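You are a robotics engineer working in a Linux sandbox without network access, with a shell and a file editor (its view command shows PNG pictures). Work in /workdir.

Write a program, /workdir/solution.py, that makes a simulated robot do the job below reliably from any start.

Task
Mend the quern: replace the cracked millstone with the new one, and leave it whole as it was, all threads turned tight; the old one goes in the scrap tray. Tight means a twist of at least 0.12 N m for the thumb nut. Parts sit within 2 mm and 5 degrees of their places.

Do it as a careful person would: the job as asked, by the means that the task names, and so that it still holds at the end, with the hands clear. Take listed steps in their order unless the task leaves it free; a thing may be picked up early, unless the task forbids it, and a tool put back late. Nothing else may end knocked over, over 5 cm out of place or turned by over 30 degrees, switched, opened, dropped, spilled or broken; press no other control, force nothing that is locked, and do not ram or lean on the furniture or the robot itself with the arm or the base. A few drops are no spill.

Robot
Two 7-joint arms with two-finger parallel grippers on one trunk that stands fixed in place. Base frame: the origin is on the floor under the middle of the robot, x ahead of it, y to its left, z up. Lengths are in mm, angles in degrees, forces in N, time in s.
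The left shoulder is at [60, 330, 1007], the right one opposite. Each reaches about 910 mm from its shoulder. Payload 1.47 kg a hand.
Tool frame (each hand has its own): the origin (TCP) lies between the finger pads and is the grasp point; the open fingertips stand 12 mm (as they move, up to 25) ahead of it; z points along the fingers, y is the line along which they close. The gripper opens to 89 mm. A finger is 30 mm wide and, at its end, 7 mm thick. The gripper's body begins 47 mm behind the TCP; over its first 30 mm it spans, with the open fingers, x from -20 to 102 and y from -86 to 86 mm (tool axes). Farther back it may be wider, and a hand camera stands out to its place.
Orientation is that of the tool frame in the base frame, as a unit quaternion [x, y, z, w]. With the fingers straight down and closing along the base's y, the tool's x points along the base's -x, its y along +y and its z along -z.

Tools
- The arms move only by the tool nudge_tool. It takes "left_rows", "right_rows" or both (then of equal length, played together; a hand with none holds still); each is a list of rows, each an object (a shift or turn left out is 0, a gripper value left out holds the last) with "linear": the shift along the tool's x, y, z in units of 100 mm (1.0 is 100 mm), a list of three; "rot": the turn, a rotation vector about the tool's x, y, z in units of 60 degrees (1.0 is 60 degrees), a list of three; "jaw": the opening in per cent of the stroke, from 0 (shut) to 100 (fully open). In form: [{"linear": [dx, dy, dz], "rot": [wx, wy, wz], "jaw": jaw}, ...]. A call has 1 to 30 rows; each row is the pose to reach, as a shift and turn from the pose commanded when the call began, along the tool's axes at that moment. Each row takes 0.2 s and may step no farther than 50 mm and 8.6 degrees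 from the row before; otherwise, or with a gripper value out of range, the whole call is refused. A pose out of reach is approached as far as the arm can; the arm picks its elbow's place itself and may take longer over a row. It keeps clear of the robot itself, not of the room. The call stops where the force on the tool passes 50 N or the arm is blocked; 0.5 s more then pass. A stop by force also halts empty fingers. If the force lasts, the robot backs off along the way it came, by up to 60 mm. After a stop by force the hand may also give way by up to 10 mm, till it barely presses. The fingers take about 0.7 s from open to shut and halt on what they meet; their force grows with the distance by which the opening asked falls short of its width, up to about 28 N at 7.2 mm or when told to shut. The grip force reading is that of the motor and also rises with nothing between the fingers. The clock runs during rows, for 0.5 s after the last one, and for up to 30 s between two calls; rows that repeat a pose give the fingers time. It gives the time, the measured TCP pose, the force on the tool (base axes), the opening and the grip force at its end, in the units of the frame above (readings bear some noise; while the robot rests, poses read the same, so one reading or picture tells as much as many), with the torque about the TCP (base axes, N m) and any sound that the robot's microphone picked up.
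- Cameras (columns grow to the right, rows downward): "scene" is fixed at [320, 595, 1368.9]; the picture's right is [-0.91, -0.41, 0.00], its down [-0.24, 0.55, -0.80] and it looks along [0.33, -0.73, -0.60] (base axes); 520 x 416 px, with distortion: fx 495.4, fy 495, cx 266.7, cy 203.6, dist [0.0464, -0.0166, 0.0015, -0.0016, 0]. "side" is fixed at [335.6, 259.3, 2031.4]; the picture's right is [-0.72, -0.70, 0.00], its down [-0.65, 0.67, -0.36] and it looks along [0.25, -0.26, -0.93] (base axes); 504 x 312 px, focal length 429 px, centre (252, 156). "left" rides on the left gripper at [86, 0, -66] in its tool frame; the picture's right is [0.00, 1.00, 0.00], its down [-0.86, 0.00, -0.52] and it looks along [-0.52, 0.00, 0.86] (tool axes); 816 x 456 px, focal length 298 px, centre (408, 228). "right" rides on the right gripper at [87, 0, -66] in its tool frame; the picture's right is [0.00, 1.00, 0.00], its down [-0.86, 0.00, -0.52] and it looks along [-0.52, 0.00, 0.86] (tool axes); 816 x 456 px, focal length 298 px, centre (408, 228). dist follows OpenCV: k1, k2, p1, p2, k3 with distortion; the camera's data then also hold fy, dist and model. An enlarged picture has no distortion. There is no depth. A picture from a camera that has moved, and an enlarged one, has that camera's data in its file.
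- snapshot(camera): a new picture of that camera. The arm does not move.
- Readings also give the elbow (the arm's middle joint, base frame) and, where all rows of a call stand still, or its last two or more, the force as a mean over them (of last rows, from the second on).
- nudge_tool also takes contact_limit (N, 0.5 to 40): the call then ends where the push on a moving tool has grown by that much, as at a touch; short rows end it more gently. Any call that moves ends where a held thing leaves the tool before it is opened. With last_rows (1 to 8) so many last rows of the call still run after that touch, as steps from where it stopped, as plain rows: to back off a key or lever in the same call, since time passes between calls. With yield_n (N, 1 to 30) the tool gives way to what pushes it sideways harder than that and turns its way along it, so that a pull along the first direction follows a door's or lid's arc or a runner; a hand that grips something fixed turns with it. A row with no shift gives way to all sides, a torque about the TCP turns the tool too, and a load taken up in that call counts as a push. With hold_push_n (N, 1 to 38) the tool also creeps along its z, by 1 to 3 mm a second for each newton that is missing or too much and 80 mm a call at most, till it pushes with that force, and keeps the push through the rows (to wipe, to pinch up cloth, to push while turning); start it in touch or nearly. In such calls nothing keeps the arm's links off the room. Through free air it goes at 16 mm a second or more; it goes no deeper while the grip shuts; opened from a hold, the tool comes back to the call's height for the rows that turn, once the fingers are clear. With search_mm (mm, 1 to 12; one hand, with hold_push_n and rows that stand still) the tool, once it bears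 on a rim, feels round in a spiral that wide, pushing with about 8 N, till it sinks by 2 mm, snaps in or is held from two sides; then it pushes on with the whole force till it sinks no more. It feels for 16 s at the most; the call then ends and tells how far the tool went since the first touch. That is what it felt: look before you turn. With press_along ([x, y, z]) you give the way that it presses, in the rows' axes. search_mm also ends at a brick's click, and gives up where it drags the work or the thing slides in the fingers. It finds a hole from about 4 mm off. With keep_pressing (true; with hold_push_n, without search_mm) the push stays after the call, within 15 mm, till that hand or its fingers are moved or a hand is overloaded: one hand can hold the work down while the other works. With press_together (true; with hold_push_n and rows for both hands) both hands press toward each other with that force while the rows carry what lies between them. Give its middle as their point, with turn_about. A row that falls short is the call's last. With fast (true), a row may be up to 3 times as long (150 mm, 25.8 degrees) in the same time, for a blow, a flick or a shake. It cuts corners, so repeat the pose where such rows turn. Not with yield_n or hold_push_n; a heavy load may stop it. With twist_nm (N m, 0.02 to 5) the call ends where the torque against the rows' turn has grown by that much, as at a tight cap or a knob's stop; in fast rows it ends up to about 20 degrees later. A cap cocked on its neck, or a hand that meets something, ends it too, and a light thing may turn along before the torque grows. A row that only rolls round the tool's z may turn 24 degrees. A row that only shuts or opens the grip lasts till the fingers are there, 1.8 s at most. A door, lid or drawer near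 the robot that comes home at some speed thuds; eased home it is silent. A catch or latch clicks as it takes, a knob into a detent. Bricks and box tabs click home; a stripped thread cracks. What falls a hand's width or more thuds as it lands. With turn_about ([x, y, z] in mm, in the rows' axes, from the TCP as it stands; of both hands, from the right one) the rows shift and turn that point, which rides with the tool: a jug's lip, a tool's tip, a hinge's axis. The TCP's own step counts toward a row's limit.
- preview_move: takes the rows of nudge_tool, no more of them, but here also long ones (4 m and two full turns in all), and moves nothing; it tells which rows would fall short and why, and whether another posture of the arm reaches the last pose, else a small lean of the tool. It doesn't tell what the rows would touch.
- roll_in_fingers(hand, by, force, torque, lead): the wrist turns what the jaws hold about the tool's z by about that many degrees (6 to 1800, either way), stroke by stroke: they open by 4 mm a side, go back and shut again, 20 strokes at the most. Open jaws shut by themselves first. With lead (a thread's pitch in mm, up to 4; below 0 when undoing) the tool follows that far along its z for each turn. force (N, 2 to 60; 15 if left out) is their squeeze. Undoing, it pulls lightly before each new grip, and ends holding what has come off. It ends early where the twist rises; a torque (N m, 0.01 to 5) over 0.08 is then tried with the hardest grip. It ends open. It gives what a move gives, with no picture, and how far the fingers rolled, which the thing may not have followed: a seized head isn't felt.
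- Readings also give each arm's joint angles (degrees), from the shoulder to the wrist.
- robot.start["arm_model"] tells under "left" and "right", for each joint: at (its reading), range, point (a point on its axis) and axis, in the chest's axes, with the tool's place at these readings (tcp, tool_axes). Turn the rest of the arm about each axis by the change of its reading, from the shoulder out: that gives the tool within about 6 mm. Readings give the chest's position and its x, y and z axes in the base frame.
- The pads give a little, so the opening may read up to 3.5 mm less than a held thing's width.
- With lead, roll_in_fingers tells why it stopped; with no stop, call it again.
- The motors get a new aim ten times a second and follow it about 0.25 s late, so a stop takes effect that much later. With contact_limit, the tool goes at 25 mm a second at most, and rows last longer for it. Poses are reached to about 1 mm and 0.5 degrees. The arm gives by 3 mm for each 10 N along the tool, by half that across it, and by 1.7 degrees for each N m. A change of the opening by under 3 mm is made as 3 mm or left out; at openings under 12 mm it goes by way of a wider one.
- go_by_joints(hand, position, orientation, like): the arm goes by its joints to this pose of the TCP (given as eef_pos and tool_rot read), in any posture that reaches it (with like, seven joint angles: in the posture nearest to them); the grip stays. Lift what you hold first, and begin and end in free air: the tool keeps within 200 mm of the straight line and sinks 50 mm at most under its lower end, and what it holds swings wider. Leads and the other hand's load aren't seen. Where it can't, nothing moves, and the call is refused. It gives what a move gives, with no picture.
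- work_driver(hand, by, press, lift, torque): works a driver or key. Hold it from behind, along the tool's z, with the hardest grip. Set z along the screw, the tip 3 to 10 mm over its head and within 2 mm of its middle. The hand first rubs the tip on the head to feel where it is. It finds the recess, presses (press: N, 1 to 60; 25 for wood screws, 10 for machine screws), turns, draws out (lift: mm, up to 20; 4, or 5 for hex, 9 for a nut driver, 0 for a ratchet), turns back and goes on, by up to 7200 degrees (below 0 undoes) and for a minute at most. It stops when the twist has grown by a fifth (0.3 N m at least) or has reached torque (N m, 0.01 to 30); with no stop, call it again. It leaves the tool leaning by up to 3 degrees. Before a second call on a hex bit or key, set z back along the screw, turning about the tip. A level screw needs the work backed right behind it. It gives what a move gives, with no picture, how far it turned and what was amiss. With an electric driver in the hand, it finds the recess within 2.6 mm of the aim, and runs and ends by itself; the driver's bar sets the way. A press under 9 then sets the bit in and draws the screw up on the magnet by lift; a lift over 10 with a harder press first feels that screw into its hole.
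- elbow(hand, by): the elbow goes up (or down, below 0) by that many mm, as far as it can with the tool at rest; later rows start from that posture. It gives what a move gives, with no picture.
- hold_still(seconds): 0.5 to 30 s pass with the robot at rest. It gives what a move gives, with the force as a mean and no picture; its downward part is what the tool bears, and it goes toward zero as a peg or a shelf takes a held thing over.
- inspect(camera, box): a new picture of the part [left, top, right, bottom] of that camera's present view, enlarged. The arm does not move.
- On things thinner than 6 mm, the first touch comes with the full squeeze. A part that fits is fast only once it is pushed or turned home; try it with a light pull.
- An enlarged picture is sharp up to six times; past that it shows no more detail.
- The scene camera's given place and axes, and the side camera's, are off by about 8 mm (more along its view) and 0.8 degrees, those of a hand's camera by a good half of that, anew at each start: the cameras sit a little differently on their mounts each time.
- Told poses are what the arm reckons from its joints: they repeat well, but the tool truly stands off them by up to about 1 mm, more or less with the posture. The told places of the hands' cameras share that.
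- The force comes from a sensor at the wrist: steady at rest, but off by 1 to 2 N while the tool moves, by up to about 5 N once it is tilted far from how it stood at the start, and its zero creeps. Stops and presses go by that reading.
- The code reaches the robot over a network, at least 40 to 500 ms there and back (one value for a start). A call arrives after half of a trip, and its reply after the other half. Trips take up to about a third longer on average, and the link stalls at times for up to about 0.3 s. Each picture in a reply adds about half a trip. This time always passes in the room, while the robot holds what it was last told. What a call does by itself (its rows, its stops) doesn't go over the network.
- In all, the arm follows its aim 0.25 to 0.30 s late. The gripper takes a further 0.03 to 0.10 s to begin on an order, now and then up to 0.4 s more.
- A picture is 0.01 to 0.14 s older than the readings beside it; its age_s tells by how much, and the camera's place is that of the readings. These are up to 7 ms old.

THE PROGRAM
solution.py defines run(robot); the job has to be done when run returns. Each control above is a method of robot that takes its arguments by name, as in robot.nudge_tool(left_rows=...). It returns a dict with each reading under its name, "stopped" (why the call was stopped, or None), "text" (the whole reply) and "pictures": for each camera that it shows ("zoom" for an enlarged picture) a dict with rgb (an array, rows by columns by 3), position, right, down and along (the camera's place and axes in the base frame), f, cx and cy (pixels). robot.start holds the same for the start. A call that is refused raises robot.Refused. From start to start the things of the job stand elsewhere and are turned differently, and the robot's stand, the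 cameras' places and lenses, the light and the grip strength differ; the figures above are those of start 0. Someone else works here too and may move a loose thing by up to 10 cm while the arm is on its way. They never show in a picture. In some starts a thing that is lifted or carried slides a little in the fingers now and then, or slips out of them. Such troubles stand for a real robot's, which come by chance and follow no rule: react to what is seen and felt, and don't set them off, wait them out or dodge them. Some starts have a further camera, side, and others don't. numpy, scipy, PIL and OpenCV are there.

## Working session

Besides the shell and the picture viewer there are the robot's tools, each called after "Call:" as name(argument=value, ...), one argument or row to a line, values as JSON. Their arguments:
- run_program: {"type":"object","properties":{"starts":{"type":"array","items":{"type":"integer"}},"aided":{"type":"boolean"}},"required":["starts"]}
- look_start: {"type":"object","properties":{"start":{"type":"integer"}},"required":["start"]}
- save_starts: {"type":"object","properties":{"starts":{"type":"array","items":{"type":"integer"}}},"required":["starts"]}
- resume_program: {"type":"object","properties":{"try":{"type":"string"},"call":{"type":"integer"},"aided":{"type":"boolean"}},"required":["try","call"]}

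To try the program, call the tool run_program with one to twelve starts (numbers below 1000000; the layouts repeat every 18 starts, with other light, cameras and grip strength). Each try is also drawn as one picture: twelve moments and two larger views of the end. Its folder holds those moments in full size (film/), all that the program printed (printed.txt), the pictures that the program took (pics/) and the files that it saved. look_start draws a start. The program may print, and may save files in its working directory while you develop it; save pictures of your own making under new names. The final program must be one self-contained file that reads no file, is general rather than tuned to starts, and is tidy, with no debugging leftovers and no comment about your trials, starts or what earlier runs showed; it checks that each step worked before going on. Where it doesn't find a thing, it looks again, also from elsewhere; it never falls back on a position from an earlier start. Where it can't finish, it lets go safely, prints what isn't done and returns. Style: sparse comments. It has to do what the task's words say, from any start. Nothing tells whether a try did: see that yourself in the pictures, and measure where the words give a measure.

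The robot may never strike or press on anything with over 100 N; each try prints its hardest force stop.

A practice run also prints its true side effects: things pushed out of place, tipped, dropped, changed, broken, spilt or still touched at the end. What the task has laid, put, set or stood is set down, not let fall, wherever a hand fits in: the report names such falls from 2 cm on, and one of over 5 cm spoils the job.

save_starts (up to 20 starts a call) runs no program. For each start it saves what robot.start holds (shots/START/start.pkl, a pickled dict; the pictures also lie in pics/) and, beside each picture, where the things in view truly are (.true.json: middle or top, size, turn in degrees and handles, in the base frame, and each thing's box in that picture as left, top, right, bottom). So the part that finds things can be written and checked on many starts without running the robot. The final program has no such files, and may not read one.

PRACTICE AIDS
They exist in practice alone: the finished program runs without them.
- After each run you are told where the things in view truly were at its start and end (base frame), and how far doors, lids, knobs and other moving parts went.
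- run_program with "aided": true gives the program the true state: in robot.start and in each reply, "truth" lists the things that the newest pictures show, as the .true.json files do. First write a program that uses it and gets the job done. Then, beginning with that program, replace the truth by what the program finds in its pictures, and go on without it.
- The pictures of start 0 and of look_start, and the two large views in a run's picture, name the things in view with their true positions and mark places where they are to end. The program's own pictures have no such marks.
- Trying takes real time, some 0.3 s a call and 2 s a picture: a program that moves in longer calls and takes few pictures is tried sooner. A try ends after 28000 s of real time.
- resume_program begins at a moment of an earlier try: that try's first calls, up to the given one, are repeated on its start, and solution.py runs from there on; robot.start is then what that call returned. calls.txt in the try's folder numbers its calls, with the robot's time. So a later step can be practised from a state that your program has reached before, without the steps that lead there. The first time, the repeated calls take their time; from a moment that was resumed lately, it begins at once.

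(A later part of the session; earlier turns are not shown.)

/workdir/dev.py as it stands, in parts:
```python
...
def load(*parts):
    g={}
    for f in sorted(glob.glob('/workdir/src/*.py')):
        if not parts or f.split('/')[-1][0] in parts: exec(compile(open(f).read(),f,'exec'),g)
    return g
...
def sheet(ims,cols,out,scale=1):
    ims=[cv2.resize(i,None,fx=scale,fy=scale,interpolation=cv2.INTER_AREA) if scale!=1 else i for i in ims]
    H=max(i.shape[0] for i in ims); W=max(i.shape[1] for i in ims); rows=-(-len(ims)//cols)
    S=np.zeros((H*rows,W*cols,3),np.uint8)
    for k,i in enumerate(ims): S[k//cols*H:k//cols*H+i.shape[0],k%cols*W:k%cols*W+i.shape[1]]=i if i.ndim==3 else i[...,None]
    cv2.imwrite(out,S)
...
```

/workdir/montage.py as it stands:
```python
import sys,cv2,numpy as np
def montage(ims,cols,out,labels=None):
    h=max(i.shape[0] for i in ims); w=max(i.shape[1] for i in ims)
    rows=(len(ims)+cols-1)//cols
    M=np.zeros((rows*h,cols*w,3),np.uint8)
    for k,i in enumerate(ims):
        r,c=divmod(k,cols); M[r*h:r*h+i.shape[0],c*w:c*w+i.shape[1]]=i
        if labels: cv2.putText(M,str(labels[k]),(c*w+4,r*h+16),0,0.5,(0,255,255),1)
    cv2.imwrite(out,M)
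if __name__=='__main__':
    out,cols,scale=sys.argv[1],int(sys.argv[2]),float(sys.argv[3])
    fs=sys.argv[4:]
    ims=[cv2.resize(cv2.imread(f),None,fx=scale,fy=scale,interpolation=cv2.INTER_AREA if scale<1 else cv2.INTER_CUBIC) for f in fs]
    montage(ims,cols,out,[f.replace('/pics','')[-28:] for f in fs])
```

```bash
cd /workdir && cat fake.py; cat ff.sh ffall.sh lg.sh ed.py; cat t_ik.py; ls runs | tail -40
```

```text
"""Kinematic stand-in for the robot: catches logic errors only."""
import sys,os,json,glob,pickle,copy
import numpy as np, cv2
from scipy.spatial.transform import Rotation
g={}
for f in sorted(glob.glob('/workdir/src/[abcd]*.py')): exec(open(f).read(),g)
globals().update({k:v for k,v in g.items() if k[0]!='_'})
_solid,_hollow,_mark=Shape.solid,Shape.hollow,Shape.mark
def solid(s,o,p,centre=(0,0)):
    s.__dict__.setdefault('R',[]).append([rings(o,p,centre),None,True]); return _solid(s,o,p,centre)
def hollow(s,o,p,through=True):
    s.R[-1][1:]=rings(o,p,(0,0)),through; return _hollow(s,o,p,through)
def mark(s,o,scale,z,centre=(0,0),facing=1):
    s.__dict__.setdefault('M',[]).append(rings(o,[(scale,z+0.15*facing)],centre)[0]); return _mark(s,o,scale,z,centre,facing)
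Shape.solid,Shape.hollow,Shape.mark=solid,hollow,mark
REL=np.eye(4); REL[:3]=np.array([[0,1,0],[-.8552,0,-.5182],[-.5182,0,.8552],[86,0,-66]]).T
REL[:3,:3]=Rotation.from_matrix(REL[:3,:3]).as_matrix()
class Obj:
    def __init__(s,name,shape,pose,cols): s.name,s.shape,s.pose,s.cols=name,shape,pose,cols; s.pts=shape.edges[::2,0]; s.rad=np.linalg.norm(s.pts,axis=1).max()
def faces(o):
    for k,(r,h,thru) in enumerate(o.shape.R):
        c=o.cols[min(k,len(o.cols)-1)]
        for ring in (r,h):
            if ring is not None:
                for a in range(len(ring)-1):
                    for i in range(ring.shape[1]): yield [ring[a,i-1],ring[a,i],ring[a+1,i],ring[a+1,i-1]],None,c
        yield r[0],(h[0] if h is not None and thru else None),c
        yield r[-1],(h[-1] if h is not None else None),c
        if h is not None and not thru: yield h[0],None,c
    for m in getattr(o.shape,'M',[]): yield m,None,(50,40,30)
def render(objs,cam,f,cx,cy,rng,W=816,H=456):
    im=np.empty((H,W,3),np.float32); im[:]=(190,140,50); iz=np.zeros((H,W),np.float32); back=inverse(cam); L=back[:3,:3]@unit(np.array([.3,.5,.8]))
    for o in objs:
        T=back@o.pose
        for P,Hh,c in faces(o):
            P=apply(T,P); n=unit(np.cross(P[1]-P[0],P[2]-P[0])); d=n@P[0]
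            if P[:,2].max()<8 or abs(d)<1e-3: continue
            if P[:,2].min()<8:
                Q=[]
                for a,b in zip(P,np.roll(P,-1,0)):
                    if a[2]>=8: Q.append(a)
                    if (a[2]>=8)!=(b[2]>=8): Q.append(a+(b-a)*(8-a[2])/(b[2]-a[2]))
                P=np.array(Q)
            u=P[:,:2]/P[:,2:]*f+[cx-.5,cy-.5]; lo=np.maximum(np.floor(u.min(0)),0).astype(int); hi=np.minimum(np.ceil(u.max(0))+1,[W,H]).astype(int)
            if (hi<=lo).any(): continue
            m=np.zeros((hi[1]-lo[1],hi[0]-lo[0]),np.uint8); cv2.fillConvexPoly(m,np.round(np.clip((u-lo)*16,-1e8,1e8)).astype(np.int32),1,8,4)
            if Hh is not None:
                q=apply(T,Hh); cv2.fillConvexPoly(m,np.round((q[:,:2]/np.maximum(q[:,2:],1)*f+[cx-.5,cy-.5]-lo)*16).astype(np.int32),0,8,4)
            z=((np.arange(lo[0],hi[0])+.5-cx)/f*n[0])[None]+((np.arange(lo[1],hi[1])+.5-cy)/f*n[1])[:,None]+n[2]; z=np.clip(z/d,1/P[:,2].max(),1/P[:,2].min())
            sl=slice(lo[1],hi[1]),slice(lo[0],hi[0]); m=(m>0)&(z>iz[sl]); iz[sl][m]=z[m]; im[sl][m]=np.array(c)*(0.55+0.55*max(-np.sign(d)*n@L,0))
    return np.clip(cv2.GaussianBlur(im,(0,0),.8)+rng.normal(0,2,im.shape),0,255).astype(np.uint8)
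class Refused(Exception): pass
class Fake:
    Refused=Refused
    def __init__(s,start,slip=0.0,move=0.0,seed=0):
        s.rng=np.random.default_rng(start+1000*seed); s.t=0; s.slip,s.move=slip,move; s.events=[]
        t={}
        for k in (start%18,start%18+108,start%18+90):
            for f in glob.glob(f'/workdir/shots/{k}/pics/*.true.json'): t.update({x['name']:x for x in json.load(open(f))['things']})
        t.setdefault('quern parts board',dict(centre=np.add(t['new millstone']['centre'],[-10,40,0]),yaw=-100))
        at=lambda n,z:standing(*t[n]['centre'][:2],z,t[n]['yaw']); Q=at('spice quern',740); s.yaw0=yaw_of(Q)
        box=lambda a,b,h:Shape(8).solid(rectangle(a,b),[(1,0),(1,h)]); front=min(Q[0,3],t['quern parts board']['centre'][0],t['scrap tray']['centre'][0])-150
        O=lambda *a:Obj(*a)
        s.o={o.name:o for o in [O('quern',base_shape(Shape()),Q,[(60,50,45),(75,38,22),(160,140,110),(170,170,165)]),O('tray',tray_shape(Shape(3)),at('scrap tray',740),[(238,230,224)]),
            O('old',stone_shape(Shape()),Q@shift(z=66),[(140,100,60)]),O('new',stone_shape(Shape()),at('new millstone',748),[(215,200,180)]),
            O('crank',crank_shape(Shape()),Q@shift(z=90),[(150,35,22),(150,35,22),(200,140,55)]),O('nut',nut_shape(Shape(1)),Q@shift(z=99),[(200,155,35)]),
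            O('board',box(80,100,8),at('quern parts board',740)@turn(z=90),[(238,212,140)]),O('jar',Shape(4).solid(SMALL,[(28,0),(28,74)]),at('cherry jar',740),[(90,40,30)]),
            O('card',box(4,210,300),shift(max(Q[0,3],t['scrap tray']['centre'][0]-20,t['quern parts board']['centre'][0])+135,130,742)@turn(y=30),[(222,210,195)]),O('table',box(350,600,30),shift(front+350,-40,710),[(160,178,152)])]}
        d=pickle.load(open(f'/workdir/shots/{start%18}/start.pkl','rb')); s.h={}
        for side in('left','right'):
            T=shift(*d[side+'_eef_pos'])@turn(y=180); s.h[side]=dict(T=T,cmd=T,w=88.7,held=None,grip=None,yaw=0.0,sign=1 if side=='left' else -1,mount=shift(*s.rng.normal(0,3.5,3))@turn(*s.rng.normal(0,.25,3)))
        s.thread=0.0; s.tight=True
        s.start=s.reply(); s.start.update({'chest position':d['chest position'],'arm_model':d['arm_model'],'pictures':{c:s.picture(c) for c in s.h}})
    def note(s,*a): s.events.append(a); print('   [%.0f]'%s.t,*a)
    def reply(s,stop=None):
        r=dict(stopped=stop,text='out of reach'*s.__dict__.pop('short',0),time_s=s.t)
        for k,h in s.h.items():
            r[k+'_eef_pos']=h['T'][:3,3].tolist(); r[k+'_tool_rot']=Rotation.from_matrix(h['T'][:3,:3]).as_quat().tolist(); r[k+'_gripper_width']=h['w']
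            r[k+'_joint angles']=[0]*6+[h['yaw']*h['sign']-139]; r[k+'_force']=[0,0,0]
        names=dict(quern='spice quern',tray='scrap tray',old='cracked m',new='new m',crank='crank',nut='thumb')
        r['truth']=[dict(name=n,centre=s.o[k].pose[:3,3].round(1).tolist(),foot_top_z=[0],yaw=round(yaw_of(s.o[k].pose)),tilt=round(tilt_of(s.o[k].pose))) for k,n in names.items()]
        return r
    def picture(s,side,box=(0,0,816,456)):
        h=s.h[side]; k=816/(box[2]-box[0]); f,cx,cy=298*k,(408-box[0])*k,(228-box[1])*k; told=h['T']@REL
        rgb=render(list(s.o.values())+[Obj('f',finger_shape(h['w']),h['T'],[(22,20,18)])],told@h['mount'],f,cx,cy,s.rng)
        return dict(rgb=rgb,f=f,cx=cx,cy=cy,right=told[:3,0],down=told[:3,1],along=told[:3,2],position=told[:3,3])
    def snapshot(s,camera): return dict(stopped=None,text='',pictures={camera:s.picture(camera)})
    def inspect(s,camera,box): return dict(stopped=None,text='',pictures={'zoom':s.picture(camera,box)})
    def hold_still(s,seconds): s.t+=seconds; return s.reply()
    def threaded(s,o,pose):
        Q=s.o['quern'].pose
        return o.name in('old','new','crank','nut') and apart(pose,Q)<(5 if o.name=='crank' else .9) and tilt_of(pose)<3.5 and pose[2,3]<860
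    def hits(s,pts,skip=(),tol=.3):
        for o in s.o.values():
            if o.name not in skip:
                q=apply(inverse(o.pose),pts); q=q[np.linalg.norm(q,axis=1)<o.rad+1]
                if len(q) and o.shape.depth(q).max()>tol: return o.name
    def part_hits(s,o,pose):
        Q=s.o['quern'].pose; skip=[o.name]
        if s.threaded(o,pose):
            z=pose[2,3]-740
            if o.name=='nut': return 'thread' if z<99+(8 if s.thread is None else s.thread)-.3 else None
            if o.name=='crank':
                st=[x for x in(s.o['old'],s.o['new']) if s.threaded(x,x.pose)]
                if st and z<98 and (apart(pose,Q)>.6 or abs(wrap(yaw_of(pose)-yaw_of(st[0].pose),60))>4): return 'hex'
                return 'seat' if z<(89.7 if st else 66) else None
            return 'seat' if z<65.7 else None
        if o.shape.depth(apply(inverse(pose)@Q,[[0,0,109],[0,0,104]])).max()>.2: return 'spindle'
        return s.hits(apply(pose,o.pts),skip)
    def blocked(s,h,T):
        o=h['held']; other=[x for x in s.h.values() if x is not h][0]
        if np.linalg.norm(other['T'][:3,3]-T[:3,3])<150: return 'other hand'
        return s.hits(apply(T,hand_points(round(h['w']))),[o.name] if o else []) or (o and s.part_hits(o,T@h['grip']))
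    def far(s,h,T,yaw):
        gap=T[:3,3]-247*T[:3,2]-[60,330*h['sign'],1007]
        return np.hypot(*gap[:2])-78-np.sqrt(max(635**2-gap[2]**2,0))>0 or not -36<yaw*h['sign']<314
    def put(s,h,T):
        h['yaw']+=wrap(yaw_of(T)-h['yaw']); h['T']=T
        if h['held']: h['held'].pose=T@h['grip']
    def settle(s,o):
        tilt=tilt_of(o.pose); z0=apply(o.pose,o.pts)[:,2].min()
        if o.name=='nut' and s.threaded(o,o.pose):
            s.thread=min(o.pose[2,3]-839,8) if s.thread is None else s.thread; o.pose=standing(*s.o['quern'].pose[:2,3],839+s.thread,yaw_of(o.pose)); return
        goal=0 if tilt<35 else {'nut':92,'crank':80}.get(o.name,90) if tilt<135 or o.name=='crank' else 180 if o.name=='nut' else 157
        ax=unit(np.cross(UP,o.pose[:3,2])+[1e-9,0,0]); c=apply(o.pose,[0,0,12]); o.pose=shift(*c)@turn(*ax*(goal-tilt))@shift(*-c)@o.pose
        if s.threaded(o,o.pose): o.pose[:2,3]=s.o['quern'].pose[:2,3]
        for _ in range(300):
            if not s.part_hits(o,o.pose): break
            o.pose=raised(o.pose,.5)
        for step in(3,.25):
            while not s.part_hits(o,raised(o.pose,-step)) and o.pose[2,3]>0: o.pose=raised(o.pose,-step)
        o.pose=raised(o.pose,.15); fall=z0-apply(o.pose,o.pts)[:,2].min()
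        if fall>6 or goal: s.note(o.name,'fell %.0f, tilt %.0f -> %d'%(fall,tilt,goal))
    def drop(s,h):
        o,h['held'],h['w']=h['held'],None,0.0; s.note('SLIP',o.name)
        if o.name=='nut': s.thread=None
        if s.threaded(o,o.pose) and o.name!='nut': return s.settle(o)
        for _ in range(50):
            P=standing(*o.pose[:2,3]+s.rng.normal(0,35,2),775,s.rng.uniform(0,360))@turn(y=s.rng.choice([0,0,90,180]))@turn(z=s.rng.uniform(0,360))
            if not s.hits(grid(6,36,36,0)+[*P[:2,3],760],[o.name]) and s.hits(P[None,:3,3]-[30,0,50]): break
        o.pose=P; s.settle(o)
    def jaws(s,h,want):
        if h['held']:
            if want>h['w']+2: o,h['held']=h['held'],None; h['w']=want; s.settle(o)
            return
        if want<h['w']:
            for o in [s.o[n] for n in('nut','crank','old','new')]:
                q=apply(inverse(h['T'])@o.pose,o.shape.edges[:,0]); q=q[(abs(q[:,0])<15)&(q[:,2]>-25)&(abs(q[:,1])<h['w']/2+1)]
                if len(q): q=q[q[:,2]<fingertip(min(np.ptp(q[:,1]),88))]
                if len(q)>3 and np.ptp(q[:,1])>want:
                    h['w']=np.ptp(q[:,1])-1; h['held']=o; mid=(q[:,1].max()+q[:,1].min())/2
                    if not s.threaded(o,o.pose): h['grip']=shift(y=-mid)@inverse(h['T'])@o.pose; o.pose=h['T']@h['grip']
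                    else: h['T']=h['T']@shift(y=mid); h['grip']=inverse(h['T'])@o.pose
                    return
        h['w']=want
    def poses(s,h,rows,about=(0,0,0),check=True):
        if not 1<=len(rows)<=30: raise Refused('row count %d'%len(rows))
        last=np.eye(4)
        for r in rows:
            P=shift(*about)@shift(*np.array(r.get('linear',[0,0,0]))*100)@turn(*np.array(r.get('rot',[0,0,0]))*60)@shift(*-np.array(about)); d=inverse(last)@P; last=P
            if check and (np.linalg.norm(d[:3,3])>50 or np.linalg.norm(rotation_vector(d))>8.6 or not 0<=r.get('jaw',0)<=100): raise Refused('row too long %s %s'%(d[:3,3],rotation_vector(d)))
            yield h['cmd']@P,r.get('jaw')
    def preview_move(s,**k):
        (key,rows),=k.items(); h=s.h[key[:-5]]; yaw=h['yaw']; bad=False
        for T,_ in s.poses(h,rows,check=False): yaw+=wrap(yaw_of(T)-yaw); bad|=s.far(h,T,yaw)
        return dict(stopped=None,text='would fall short' if bad else 'every row is in reach')
    def nudge_tool(s,left_rows=None,right_rows=None,contact_limit=None,hold_push_n=None,search_mm=None,turn_about=(0,0,0),**k):
        h=s.h['left' if left_rows else 'right']; rows=left_rows or right_rows; stop=None; Ps=list(s.poses(h,rows,turn_about)); s.t+=.2*len(rows)+.7; Q=s.o['quern'].pose
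        if hold_push_n:
            for T,_ in Ps: s.put(h,T)
            o=h['held']
            if o and apart(o.pose,Q)<(search_mm or 1)+1: s.put(h,shift(*(Q-o.pose)[:2,3])@h['T']); s.t+=3
            if o and o.name=='nut' and not search_mm and s.threaded(o,o.pose): s.thread=(8 if s.thread is None else s.thread)-.3
            while not s.blocked(h,raised(h['T'],-.2)): s.put(h,raised(h['T'],-.2))
            h['cmd']=h['T']; return s.reply()
        noise=shift(*s.rng.normal(0,.3,3)) if any('linear' in r for r in rows) else np.eye(4)
        for T,jaw in Ps:
            if jaw is not None: s.jaws(h,jaw*.887)
            if len(rows)==1 and 'linear' not in rows[0]: break
            if s.far(h,T,h['yaw']+wrap(yaw_of(T)-h['yaw'])): s.short=True; break
            A=h['T']; d=inverse(A)@noise@T; n=int(np.linalg.norm(d[:3,3])/(.3 if contact_limit and np.linalg.norm(d[:3,3])<4 and d[2,3]>0 else 8))+1; was=s.blocked(h,A)
            for i in range(1,n+1):
                B=A@shift(*d[:3,3]*i/n)@turn(*rotation_vector(d)*i/n); what=s.blocked(h,B)
                if what and not(B[2,3]>=h['T'][2,3]-.7 and what in('hex','seat','thread','spindle') and (not contact_limit or d[2,3]<0)) and not (was and d[2,3]<0):
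                    stop='the force on the tool changed by as much as was asked' if contact_limit else 'passed its limit'
                    if not contact_limit: s.note('COLLISION with',what,B[:3,3].round())
                    break
                s.put(h,B)
            if stop: break
            o=h['held']
            if o and o.name=='nut' and not s.threaded(o,o.pose): s.thread=None
            if o and d[2,3]**2+d[0,3]**2+d[1,3]**2>25 and s.rng.random()<s.slip: s.drop(h); stop='the held thing left the tool'; break
            if s.rng.random()<s.move and h['T'][2,3]>950:
                n=s.rng.choice(['new','tray','nut','crank']); o=s.o[n]; P=shift(*s.rng.uniform(-60,60,2))@o.pose
                if o.pose[2,3]<760 and all(x['held'] is not o for x in s.h.values()) and not s.hits(apply(raised(P,9 if n!='tray' else 1),o.pts),[n]) and not(n=='tray' and s.o['old'].pose[2,3]<750):
                    o.pose=P; s.note('MOVED',n); n=='tray' or s.settle(o)
        T=Ps[-1][0]; h['cmd']=h['T'] if stop or 'short' in s.__dict__ or np.abs(T-h['T'])[:3].max()>3 or np.abs(T-h['T'])[:3,:3].max()>.03 else T
        return s.reply(stop)
    def roll_in_fingers(s,hand,by,force=15,lead=0,torque=None):
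        h=s.h[hand]; o=s.o['nut']; s.t+=abs(by)/40; stop=None
        if s.thread is None and by<0 and apart(h['T'],o.pose)<5: s.jaws(h,0); return s.reply('it has come off its thread and is still held')
        if s.thread is None or apart(h['T'],o.pose)>5 or abs(h['T'][2,3]-o.pose[2,3]-34)>6: s.note('ROLL on nothing'); return s.reply()
        new=np.clip(s.thread-by/360*1.25,0,8); dz=new-s.thread; s.thread=new; s.tight=new==0; o.pose=raised(o.pose,dz); s.put(h,raised(h['T'],dz)); h['cmd']=h['T']; h['w']=36
        if new==0: stop='the twist at the wrist rose to the torque asked for'
        if new==8: s.jaws(h,0); stop='it has come off its thread and is still held'
        return s.reply(stop)
    def verdict(s):
        Q=s.o['quern'].pose; o=s.o; on=lambda n,z:apart(o[n].pose,Q)<1 and abs(o[n].pose[2,3]-740-z)<1
        return dict(new=on('new',66),crank=on('crank',90),nut=on('nut',99) and s.tight,old=apart(o['old'].pose,o['tray'].pose)<30 and o['old'].pose[2,3]<760,yaw=round(wrap(yaw_of(o['crank'].pose)-s.yaw0),1),t=round(s.t))
if __name__=='__main__':
    start=int(sys.argv[1]); a=[float(x) for x in sys.argv[2:]]+[0,0,0]; d=f'/workdir/runs/f{start}_{int(a[2])}'; os.system(f'rm -rf {d}; mkdir -p {d}'); os.chdir(d)
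    ns={}
    for f in sorted(glob.glob('/workdir/src/*.py'))+['/workdir/devsrc/debug.py']: exec(compile(open(f).read(),f,'exec'),ns)
    r=Fake(start,a[0],a[1],int(a[2])); ns['run'](r); v=r.verdict(); print('VERDICT',start,'OK' if all(v[k] for k in('new','crank','nut','old')) else 'FAIL',v)
#!/bin/bash
# ff.sh "start slip move seed" ...
export OMP_NUM_THREADS=1 OPENBLAS_NUM_THREADS=1; cd /workdir
printf '%s\n' "$@" | xargs -P2 -I{} sh -c 'python3 fake.py {} 2>&1 | grep -v "^Done" | sed "s/np\.\(True\|False\)_/\1/g; s/np.float64//g" | cut -c1-200 | tail -${N:-14} > /tmp/ff_$$.txt; echo "--- {}"; cat /tmp/ff_$$.txt'
#!/bin/bash
# ffall.sh slip move seed out
a=(); for s in $(seq 0 17); do a+=("$s $1 $2 $3"); done; N=40 /workdir/ff.sh "${a[@]}" > $4 2>&1
#!/bin/bash
# lg.sh run pattern lines [skip] : log from the first match on
awk -v P="$2" '$0~P{p=1} p' $(ls -d /workdir/runs/$1* | head -1)/log.txt | grep -v "${X:-match \|look(}" | sed 's/ t180.0//g; s/(right, /(R /; s/(left, /(L /; s/contact_limit/cl/; s/ -> None//' | tail -n +${4:-1} | head -$3 | cut -c1-${W:-150}
def sub(f,old,new,count=1):
    p='/workdir/'+(f if '/' in f or f.endswith('.py') else __import__('glob').glob('/workdir/src/'+f+'*')[0][9:]); s=open(p).read()
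    assert old in s,(f,old[:60]); assert count!=1 or s.count(old)==1,(f,'many',old[:60]); open(p,'w').write(s.replace(old,new))
def span(f,a,b,new):
    p='/workdir/'+(f if '/' in f or f.endswith('.py') else __import__('glob').glob('/workdir/src/'+f+'*')[0][9:]); s=open(p).read()
    i=s.index(a); j=s.index(b,i) if b else len(s); open(p,'w').write(s[:i]+new+s[j:])
from dev import *
d=pickle.load(open('shots/0/start.pkl','rb'))
for side,sg in(('right',-1),('left',1)):
    m=d['arm_model'][side]
    def fk(q):
        T=np.eye(4)
        for a,p,ax,x in zip(m['at'],m['point'],m['axis'],q): T=T@shift(*p)@turn(*np.array(ax)*(x-a))@shift(*-np.array(p))
        E=np.eye(4); E[:3,:3]=np.array(m['tool_axes']).T; E[:3,3]=m['tcp']; return shift(z=1007)@T@E
    for P in [(560,sg*470,1040,sg*100),(600,0,900,sg*140),(420,-sg*100,780,sg*140)]:
        goal=pointing_down(*P)
        def r(x):
            e=inverse(goal)@fk([x[0],x[1],0,*x[2:]]); return np.r_[e[:3,3],rotation_vector(e)*3]
        s=least_squares(r,[0,25,90,0,70,0]); print(side,P,s.x.round(),round(s.cost,2))
003_start0
004_start0
005_start1
005_start2
006_start1
006_start2
008_start0
009_start3
010_start1
010_start15
010_start22
010_start29
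010_start3
010_start8
011_start15
011_start22
011_start29
011_start3
011_start32
011_start41
f0_0
f10_0
f11_0
f12_0
f13_0
f14_0
f15_0
f16_0
f17_0
f1_0
f1_1
f2_0
f3_0
f4_0
f5_0
f6_0
f7_0
f8_0
f8_1
f9_0
```

```bash
cd /workdir && cat dev.py sv.py; python3 - <<'E'
import pickle,json,glob
for s in range(18):
    d=pickle.load(open(f'shots/{s}/start.pkl','rb'))
    f=glob.glob(f'shots/{s}/pics/*scene*.true.json')
    t=json.load(open(f[0]))
    if s==0: print(json.dumps(t)[:2500])
    print(s, d['left_joint angles'], d['right_joint angles'])
E
```

```text
import pickle,glob,json,time,sys
def load(*parts):
    g={}
    for f in sorted(glob.glob('/workdir/src/*.py')):
        if not parts or f.split('/')[-1][0] in parts: exec(compile(open(f).read(),f,'exec'),g)
    return g
G=load()
globals().update({k:v for k,v in G.items() if not k.startswith('__')})
from montage import montage
REL=np.eye(4); REL[:3]=np.array([[0,1,0],[-.8552,0,-.5182],[-.5182,0,.8552],[86,0,-66]]).T
class FH:
    def __init__(s,m=np.zeros(6),w=88.7,tint=(-.08,-.17,5.18)): s.mount=shift(*m[:3])@turn(*m[3:]); s.camera=REL; s.part=None; s.opening=w; s.table_tint=np.array(tint)
def mk(pic,h,T=None,w=None):
    if T is not None: h.camera=inverse(T)@camera_pose(pic)
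    if w is not None: h.opening=w
    v=View(pic,h); v.rgb=np.ascontiguousarray(pic['rgb']); return v
def qT(p,q):
    T=np.eye(4); T[:3,:3]=Rotation.from_quat(q).as_matrix(); T[:3,3]=p; return T
def pview(path,h):
    d=pickle.load(open(path,'rb')); v=mk(d['pic'],h,qT(d['p'],d['q']),d['w']); v.truth=d.get('truth'); return v
def jview(path,h,w=None):
    p=json.load(open(path+'.json')); p['rgb']=cv2.imread(path+'.png')[:,:,::-1]; return mk(p,h,None,w)
def draw(view,items,others=(),scale=1,im=None):
    im=cv2.resize(view.rgb[:,:,::-1],None,fx=scale,fy=scale,interpolation=cv2.INTER_CUBIC) if im is None else im
    for shape,pose in items:
        pts,n=view.outline(shape,pose,others)
        for u in view.project(pts,pose): cv2.circle(im,tuple(np.round(((u+.5)*scale-.5)*16).astype(int)),14,(255,255,0),-1,cv2.LINE_AA,4)
    return im
def ps(T): return '(%.1f %.1f %.1f yaw %.1f tilt %.1f)'%(*T[:3,3],yaw_of(T),tilt_of(T)) if T is not None else 'None'
def ms(h): return np.r_[h.mount[:3,3],rotation_vector(h.mount)].round(2)
SHOTS=list(range(18))+list(range(100,118))
def start_views(s):
    d=pickle.load(open(f'/workdir/shots/{s}/start.pkl','rb')); vs=[]
    for c in('left','right'):
        h=FH(); v=mk(d['pictures'][c],h,qT(d[c+'_eef_pos'],d[c+'_tool_rot']),d[c+'_gripper_width']); h.table_tint=table_tint(v,740); vs.append(v)
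    t={}
    for k in(s%18,s):
        for c in('scene','left','right'): t.update({x['name']:x for x in json.load(open(f'/workdir/shots/{k}/pics/000_{c}.true.json'))['things']})
    return vs,t
def things():
    return dict(quern=Thing("quern", base_shape(Shape()), "dark", (0, 0, 40), 66, 1),tray=Thing("scrap tray", tray_shape(Shape(3)), "white", (0, 0, 15), 62, 180),
      new=Thing("new stone", stone_shape(Shape()), "grey", (0, 0, 15), 30, 180, BED_TOP, [1]),old=Thing("old stone", stone_shape(Shape()), "brown", (0, 0, 15), 30, 180, BED_TOP, [1]),
      crank=Thing("crank", crank_shape(Shape()), "red", (3, 0, 4), 17, 360, STONE_TOP, [1]),nut=Thing("nut", nut_shape(Shape(1)), "brass", (0, 0, 13), 16, 30, SHOULDER, [1]))

import zlib
def rview(run,n):
    d=pickle.load(open(sorted(glob.glob(f'/workdir/runs/{run}*/view_{n:03d}.pkl'),key=len)[0],'rb'))
    h=FH(); h.mount,h.camera,h.opening,h.table_tint,h.grip,h.side=d['mount'],d['camera'],d['opening'],d['tint'],d['grip'],d['side']; h.part=None
    pic=dict(d['pic'],rgb=cv2.imdecode(d['png'],1)[:,:,::-1]); v=mk(pic,h); v.truth=d['truth']; v.partname=d['part']; return v
def sheet(ims,cols,out,scale=1):
    ims=[cv2.resize(i,None,fx=scale,fy=scale,interpolation=cv2.INTER_AREA) if scale!=1 else i for i in ims]
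    H=max(i.shape[0] for i in ims); W=max(i.shape[1] for i in ims); rows=-(-len(ims)//cols)
    S=np.zeros((H*rows,W*cols,3),np.uint8)
    for k,i in enumerate(ims): S[k//cols*H:k//cols*H+i.shape[0],k%cols*W:k%cols*W+i.shape[1]]=i if i.ndim==3 else i[...,None]
    cv2.imwrite(out,S)
def label(im,t): cv2.putText(im,str(t),(5,28),0,0.9,(0,0,255),2); return im
PAL=dict(table=(0,160,0),board=(0,200,255),grey=(128,128,128),white=(255,255,255),dark=(120,0,120),brown=(30,70,130),brass=(0,255,255),red=(0,0,255))
def classes(v):
    im=np.zeros(v.rgb.shape,np.uint8)
    for c,p in PAL.items(): im[v.coloured(c)]=p
    return im
def rstate(path):
    return pickle.loads(zlib.decompress(open(glob.glob(path)[0],'rb').read()))
# sv.py run cols scale [c] n n n   : show views
from dev import *
run,cols,scale,*ns=sys.argv[1:]
cl='c' in ns; ims=[]
for n in ns:
    if n=='c': continue
    v=rview(run,int(n)); ims.append(label(np.ascontiguousarray(v.rgb[:,:,::-1]),n))
    if cl: ims.append(classes(v))
sheet(ims,int(cols),'v/a.png',float(scale))
{"time_s": 0.0, "things": [{"name": "spice quern", "centre": [602.0, -42.0, 794.0], "size": [136.0, 136.0, 109.0], "yaw": -123.0, "tilt": 0, "foot_top_z": [740.0, 849.0], "box": [234, 218, 308, 281]}, {"name": "new millstone", "centre": [625.0, 224.0, 764.0], "size": [58.0, 58.0, 32.0], "yaw": -32.0, "tilt": 0, "foot_top_z": [748.0, 780.0], "box": [163, 335, 205, 379]}, {"name": "quern crank", "centre": [590.0, -60.0, 851.0], "size": [72.0, 34.0, 43.0], "yaw": -123.0, "tilt": 1, "foot_top_z": [829.0, 873.0], "box": [262, 188, 299, 224]}, {"name": "thumb nut", "centre": [602.0, -42.0, 851.0], "size": [28.0, 28.0, 24.0], "yaw": -123.0, "tilt": 0, "foot_top_z": [839.0, 863.0], "box": [263, 200, 280, 219]}, {"name": "cracked millstone", "centre": [602.0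, -42.0, 822.0], "size": [58.0, 58.0, 32.0], "yaw": -123.0, "tilt": 0, "foot_top_z": [806.0, 838.0], "box": [255, 210, 288, 239]}, {"name": "quern scrap", "top": [669.0, -261.0, 744.0], "size": [124.0, 114.0], "yaw": -86.0}, {"name": "scrap tray", "centre": [669.0, -261.0, 753.0], "size": [130.0, 120.0, 26.0], "yaw": -86.0, "tilt": 0, "foot_top_z": [740.0, 766.0], "box": [249, 159, 315, 206]}, {"name": "cherry jar", "centre": [590.0, -440.0, 777.0], "size": [56.0, 56.0, 74.0], "yaw": -103.0, "tilt": 0, "foot_top_z": [740.0, 814.0], "box": [330, 126, 354, 161]}]}
0 [61.4, -28.1, -23.3, 120.2, -10.8, 86.0, -138.6] [80.2, -31.4, -45.6, 117.2, -22.0, 86.2, -139.3]
1 [37.3, -23.1, -16.1, 125.4, -6.4, 77.0, -156.1] [83.9, -26.2, -49.3, 116.8, -19.8, 81.4, -139.3]
2 [55.4, -20.6, -17.4, 117.2, -6.1, 82.6, -140.2] [77.4, -35.9, -43.9, 120.7, -24.0, 87.0, -139.2]
3 [39.3, -15.1, -14.3, 123.2, -3.9, 71.6, -153.4] [79.1, -33.5, -48.2, 127.2, -24.9, 77.8, -138.3]
4 [38.8, -18.9, -15.4, 123.1, -5.1, 75.2, -154.6] [77.9, -35.6, -44.4, 121.3, -24.0, 86.1, -139.1]
5 [37.8, -21.1, -15.2, 120.8, -5.5, 79.5, -155.5] [83.2, -20.4, -50.3, 118.9, -16.1, 75.0, -141.0]
6 [39.9, -12.0, -1.0, 115.3, -0.2, 76.6, -141.0] [-79.7, -22.4, 66.5, 114.9, 21.2, 75.4, 159.5]
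7 [72.6, -21.6, -52.5, 120.7, -17.7, 73.6, -152.7] [41.6, -7.3, -12.0, 111.1, -1.5, 76.2, -149.9]
8 [61.0, -29.1, -22.8, 117.7, -10.9, 89.5, -139.1] [61.8, -23.8, -22.5, 112.4, -8.9, 89.8, -138.9]
9 [60.5, -23.7, -21.7, 114.8, -8.6, 87.5, -139.1] [76.7, -38.6, -45.8, 127.9, -26.9, 82.0, -138.1]
10 [42.1, -13.3, -4.0, 106.6, -0.9, 86.8, -141.8] [75.7, -39.9, -44.6, 127.3, -26.9, 84.0, -138.3]
11 [50.4, -16.6, -12.1, 112.5, -3.4, 83.8, -140.6] [77.6, -37.4, -41.7, 115.2, -24.0, 94.0, -139.5]
12 [61.1, -29.2, -22.9, 118.0, -10.9, 89.1, -139.0] [83.0, -21.5, -49.5, 117.2, -16.6, 77.7, -140.8]
13 [52.8, -10.3, -23.4, 114.1, -4.2, 75.4, -149.2] [63.2, -35.0, -24.9, 121.4, -14.0, 91.0, -137.8]
14 [39.0, -17.0, -14.5, 118.2, -4.3, 78.3, -154.0] [87.8, -46.3, -51.7, 119.2, -34.5, 93.1, -135.5]
15 [42.2, -14.0, -4.0, 112.6, -1.1, 81.3, -141.6] [80.2, -31.2, -44.9, 114.8, -21.5, 88.5, -139.7]
16 [48.1, -9.1, -18.7, 113.0, -3.2, 75.7, -149.7] [79.3, -33.3, -44.0, 115.1, -22.3, 90.1, -139.6]
17 [39.5, -15.6, -14.5, 120.5, -4.0, 74.6, -153.4] [82.6, -23.6, -49.4, 119.0, -18.2, 77.6, -140.3]
```

```bash
cd /workdir && python3 - <<'E'
from dev import *
ims=[cv2.imread(f'shots/{s}/pics/000_scene.png') for s in (0,1,4,6,7,14)]
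sheet(ims,3,'v/a.png',0.9)
E
python3 t_ik.py; grep -o " j\[[^]]*\]" runs/011_start15/log.txt | head -60 | tr -d '\n' | cut -c1-1200
```

```text
right (560, -470, 1040, -100) [-16.   8.  95.   0.  77. -96.] 0.0
right (600, 0, 900, -140) [31. 35. 79.  0. 66. -9.] 0.0
right (420, 100, 780, -140) [ 50.  32. 106.   0.  42.  10.] 0.0
left (560, 470, 1040, 100) [-16.   8.  95.  -0.  77. -96.] 0.0
left (600, 0, 900, 140) [31. 35. 79. -0. 66. -9.] 0.0
left (420, -100, 780, 140) [ 50.  32. 106.  -0.  42.  10.] 0.0
 j[24, -23, -144] j[85, -50, -126] j[78, -50, -138] j[104, -74, -44] j[90, -75, 25] j[90, -88, 106] j[96, -76, 25] j[96, -76, 25] j[94, -74, 24] j[94, -74, 24] j[94, -74, 24] j[97, -79, 27] j[144, -156, -167] j[43, 1, -116] j[39, 1, -121] j[48, -12, -36] j[59, -26, 50] j[78, -41, 143] j[82, -50, -109] j[152, -153, -175] j[151, -98, -35] j[116, -84, -105] j[116, -94, -28] j[81, -50, -110] j[132, -97, -89] j[134, -104, -9] j[86, -49, -106] j[153, -113, -22] j[154, -113, -22] j[156, -116, -20] j[156, -116, -20] j[146, -90, -152] j[145, -88, -153] j[148, -103, -15] j[148, -103, -15] j[150, -107, -13] j[150, -107, -13] j[146, -90, -153] j[146, -88, -154] j[148, -103, -16] j[148, -103, -15] j[150, -106, -14] j[150, -106, -14] j[147, -90, -153] j[146, -88, -154] j[148, -102, -15] j[148, -102, -15] j[150, -106, -13] j[150, -106, -13] j[146, -90, -151] j[146, -88, -152] j[148, -102, -19] j[148, -102, -19] j[150, -106, -17] j[150, -106, -17] j[149, -104, 10] j[147, -102, 9] j[147, -100, 6] j[147, -100, 6] j[149, -104, 8]
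```

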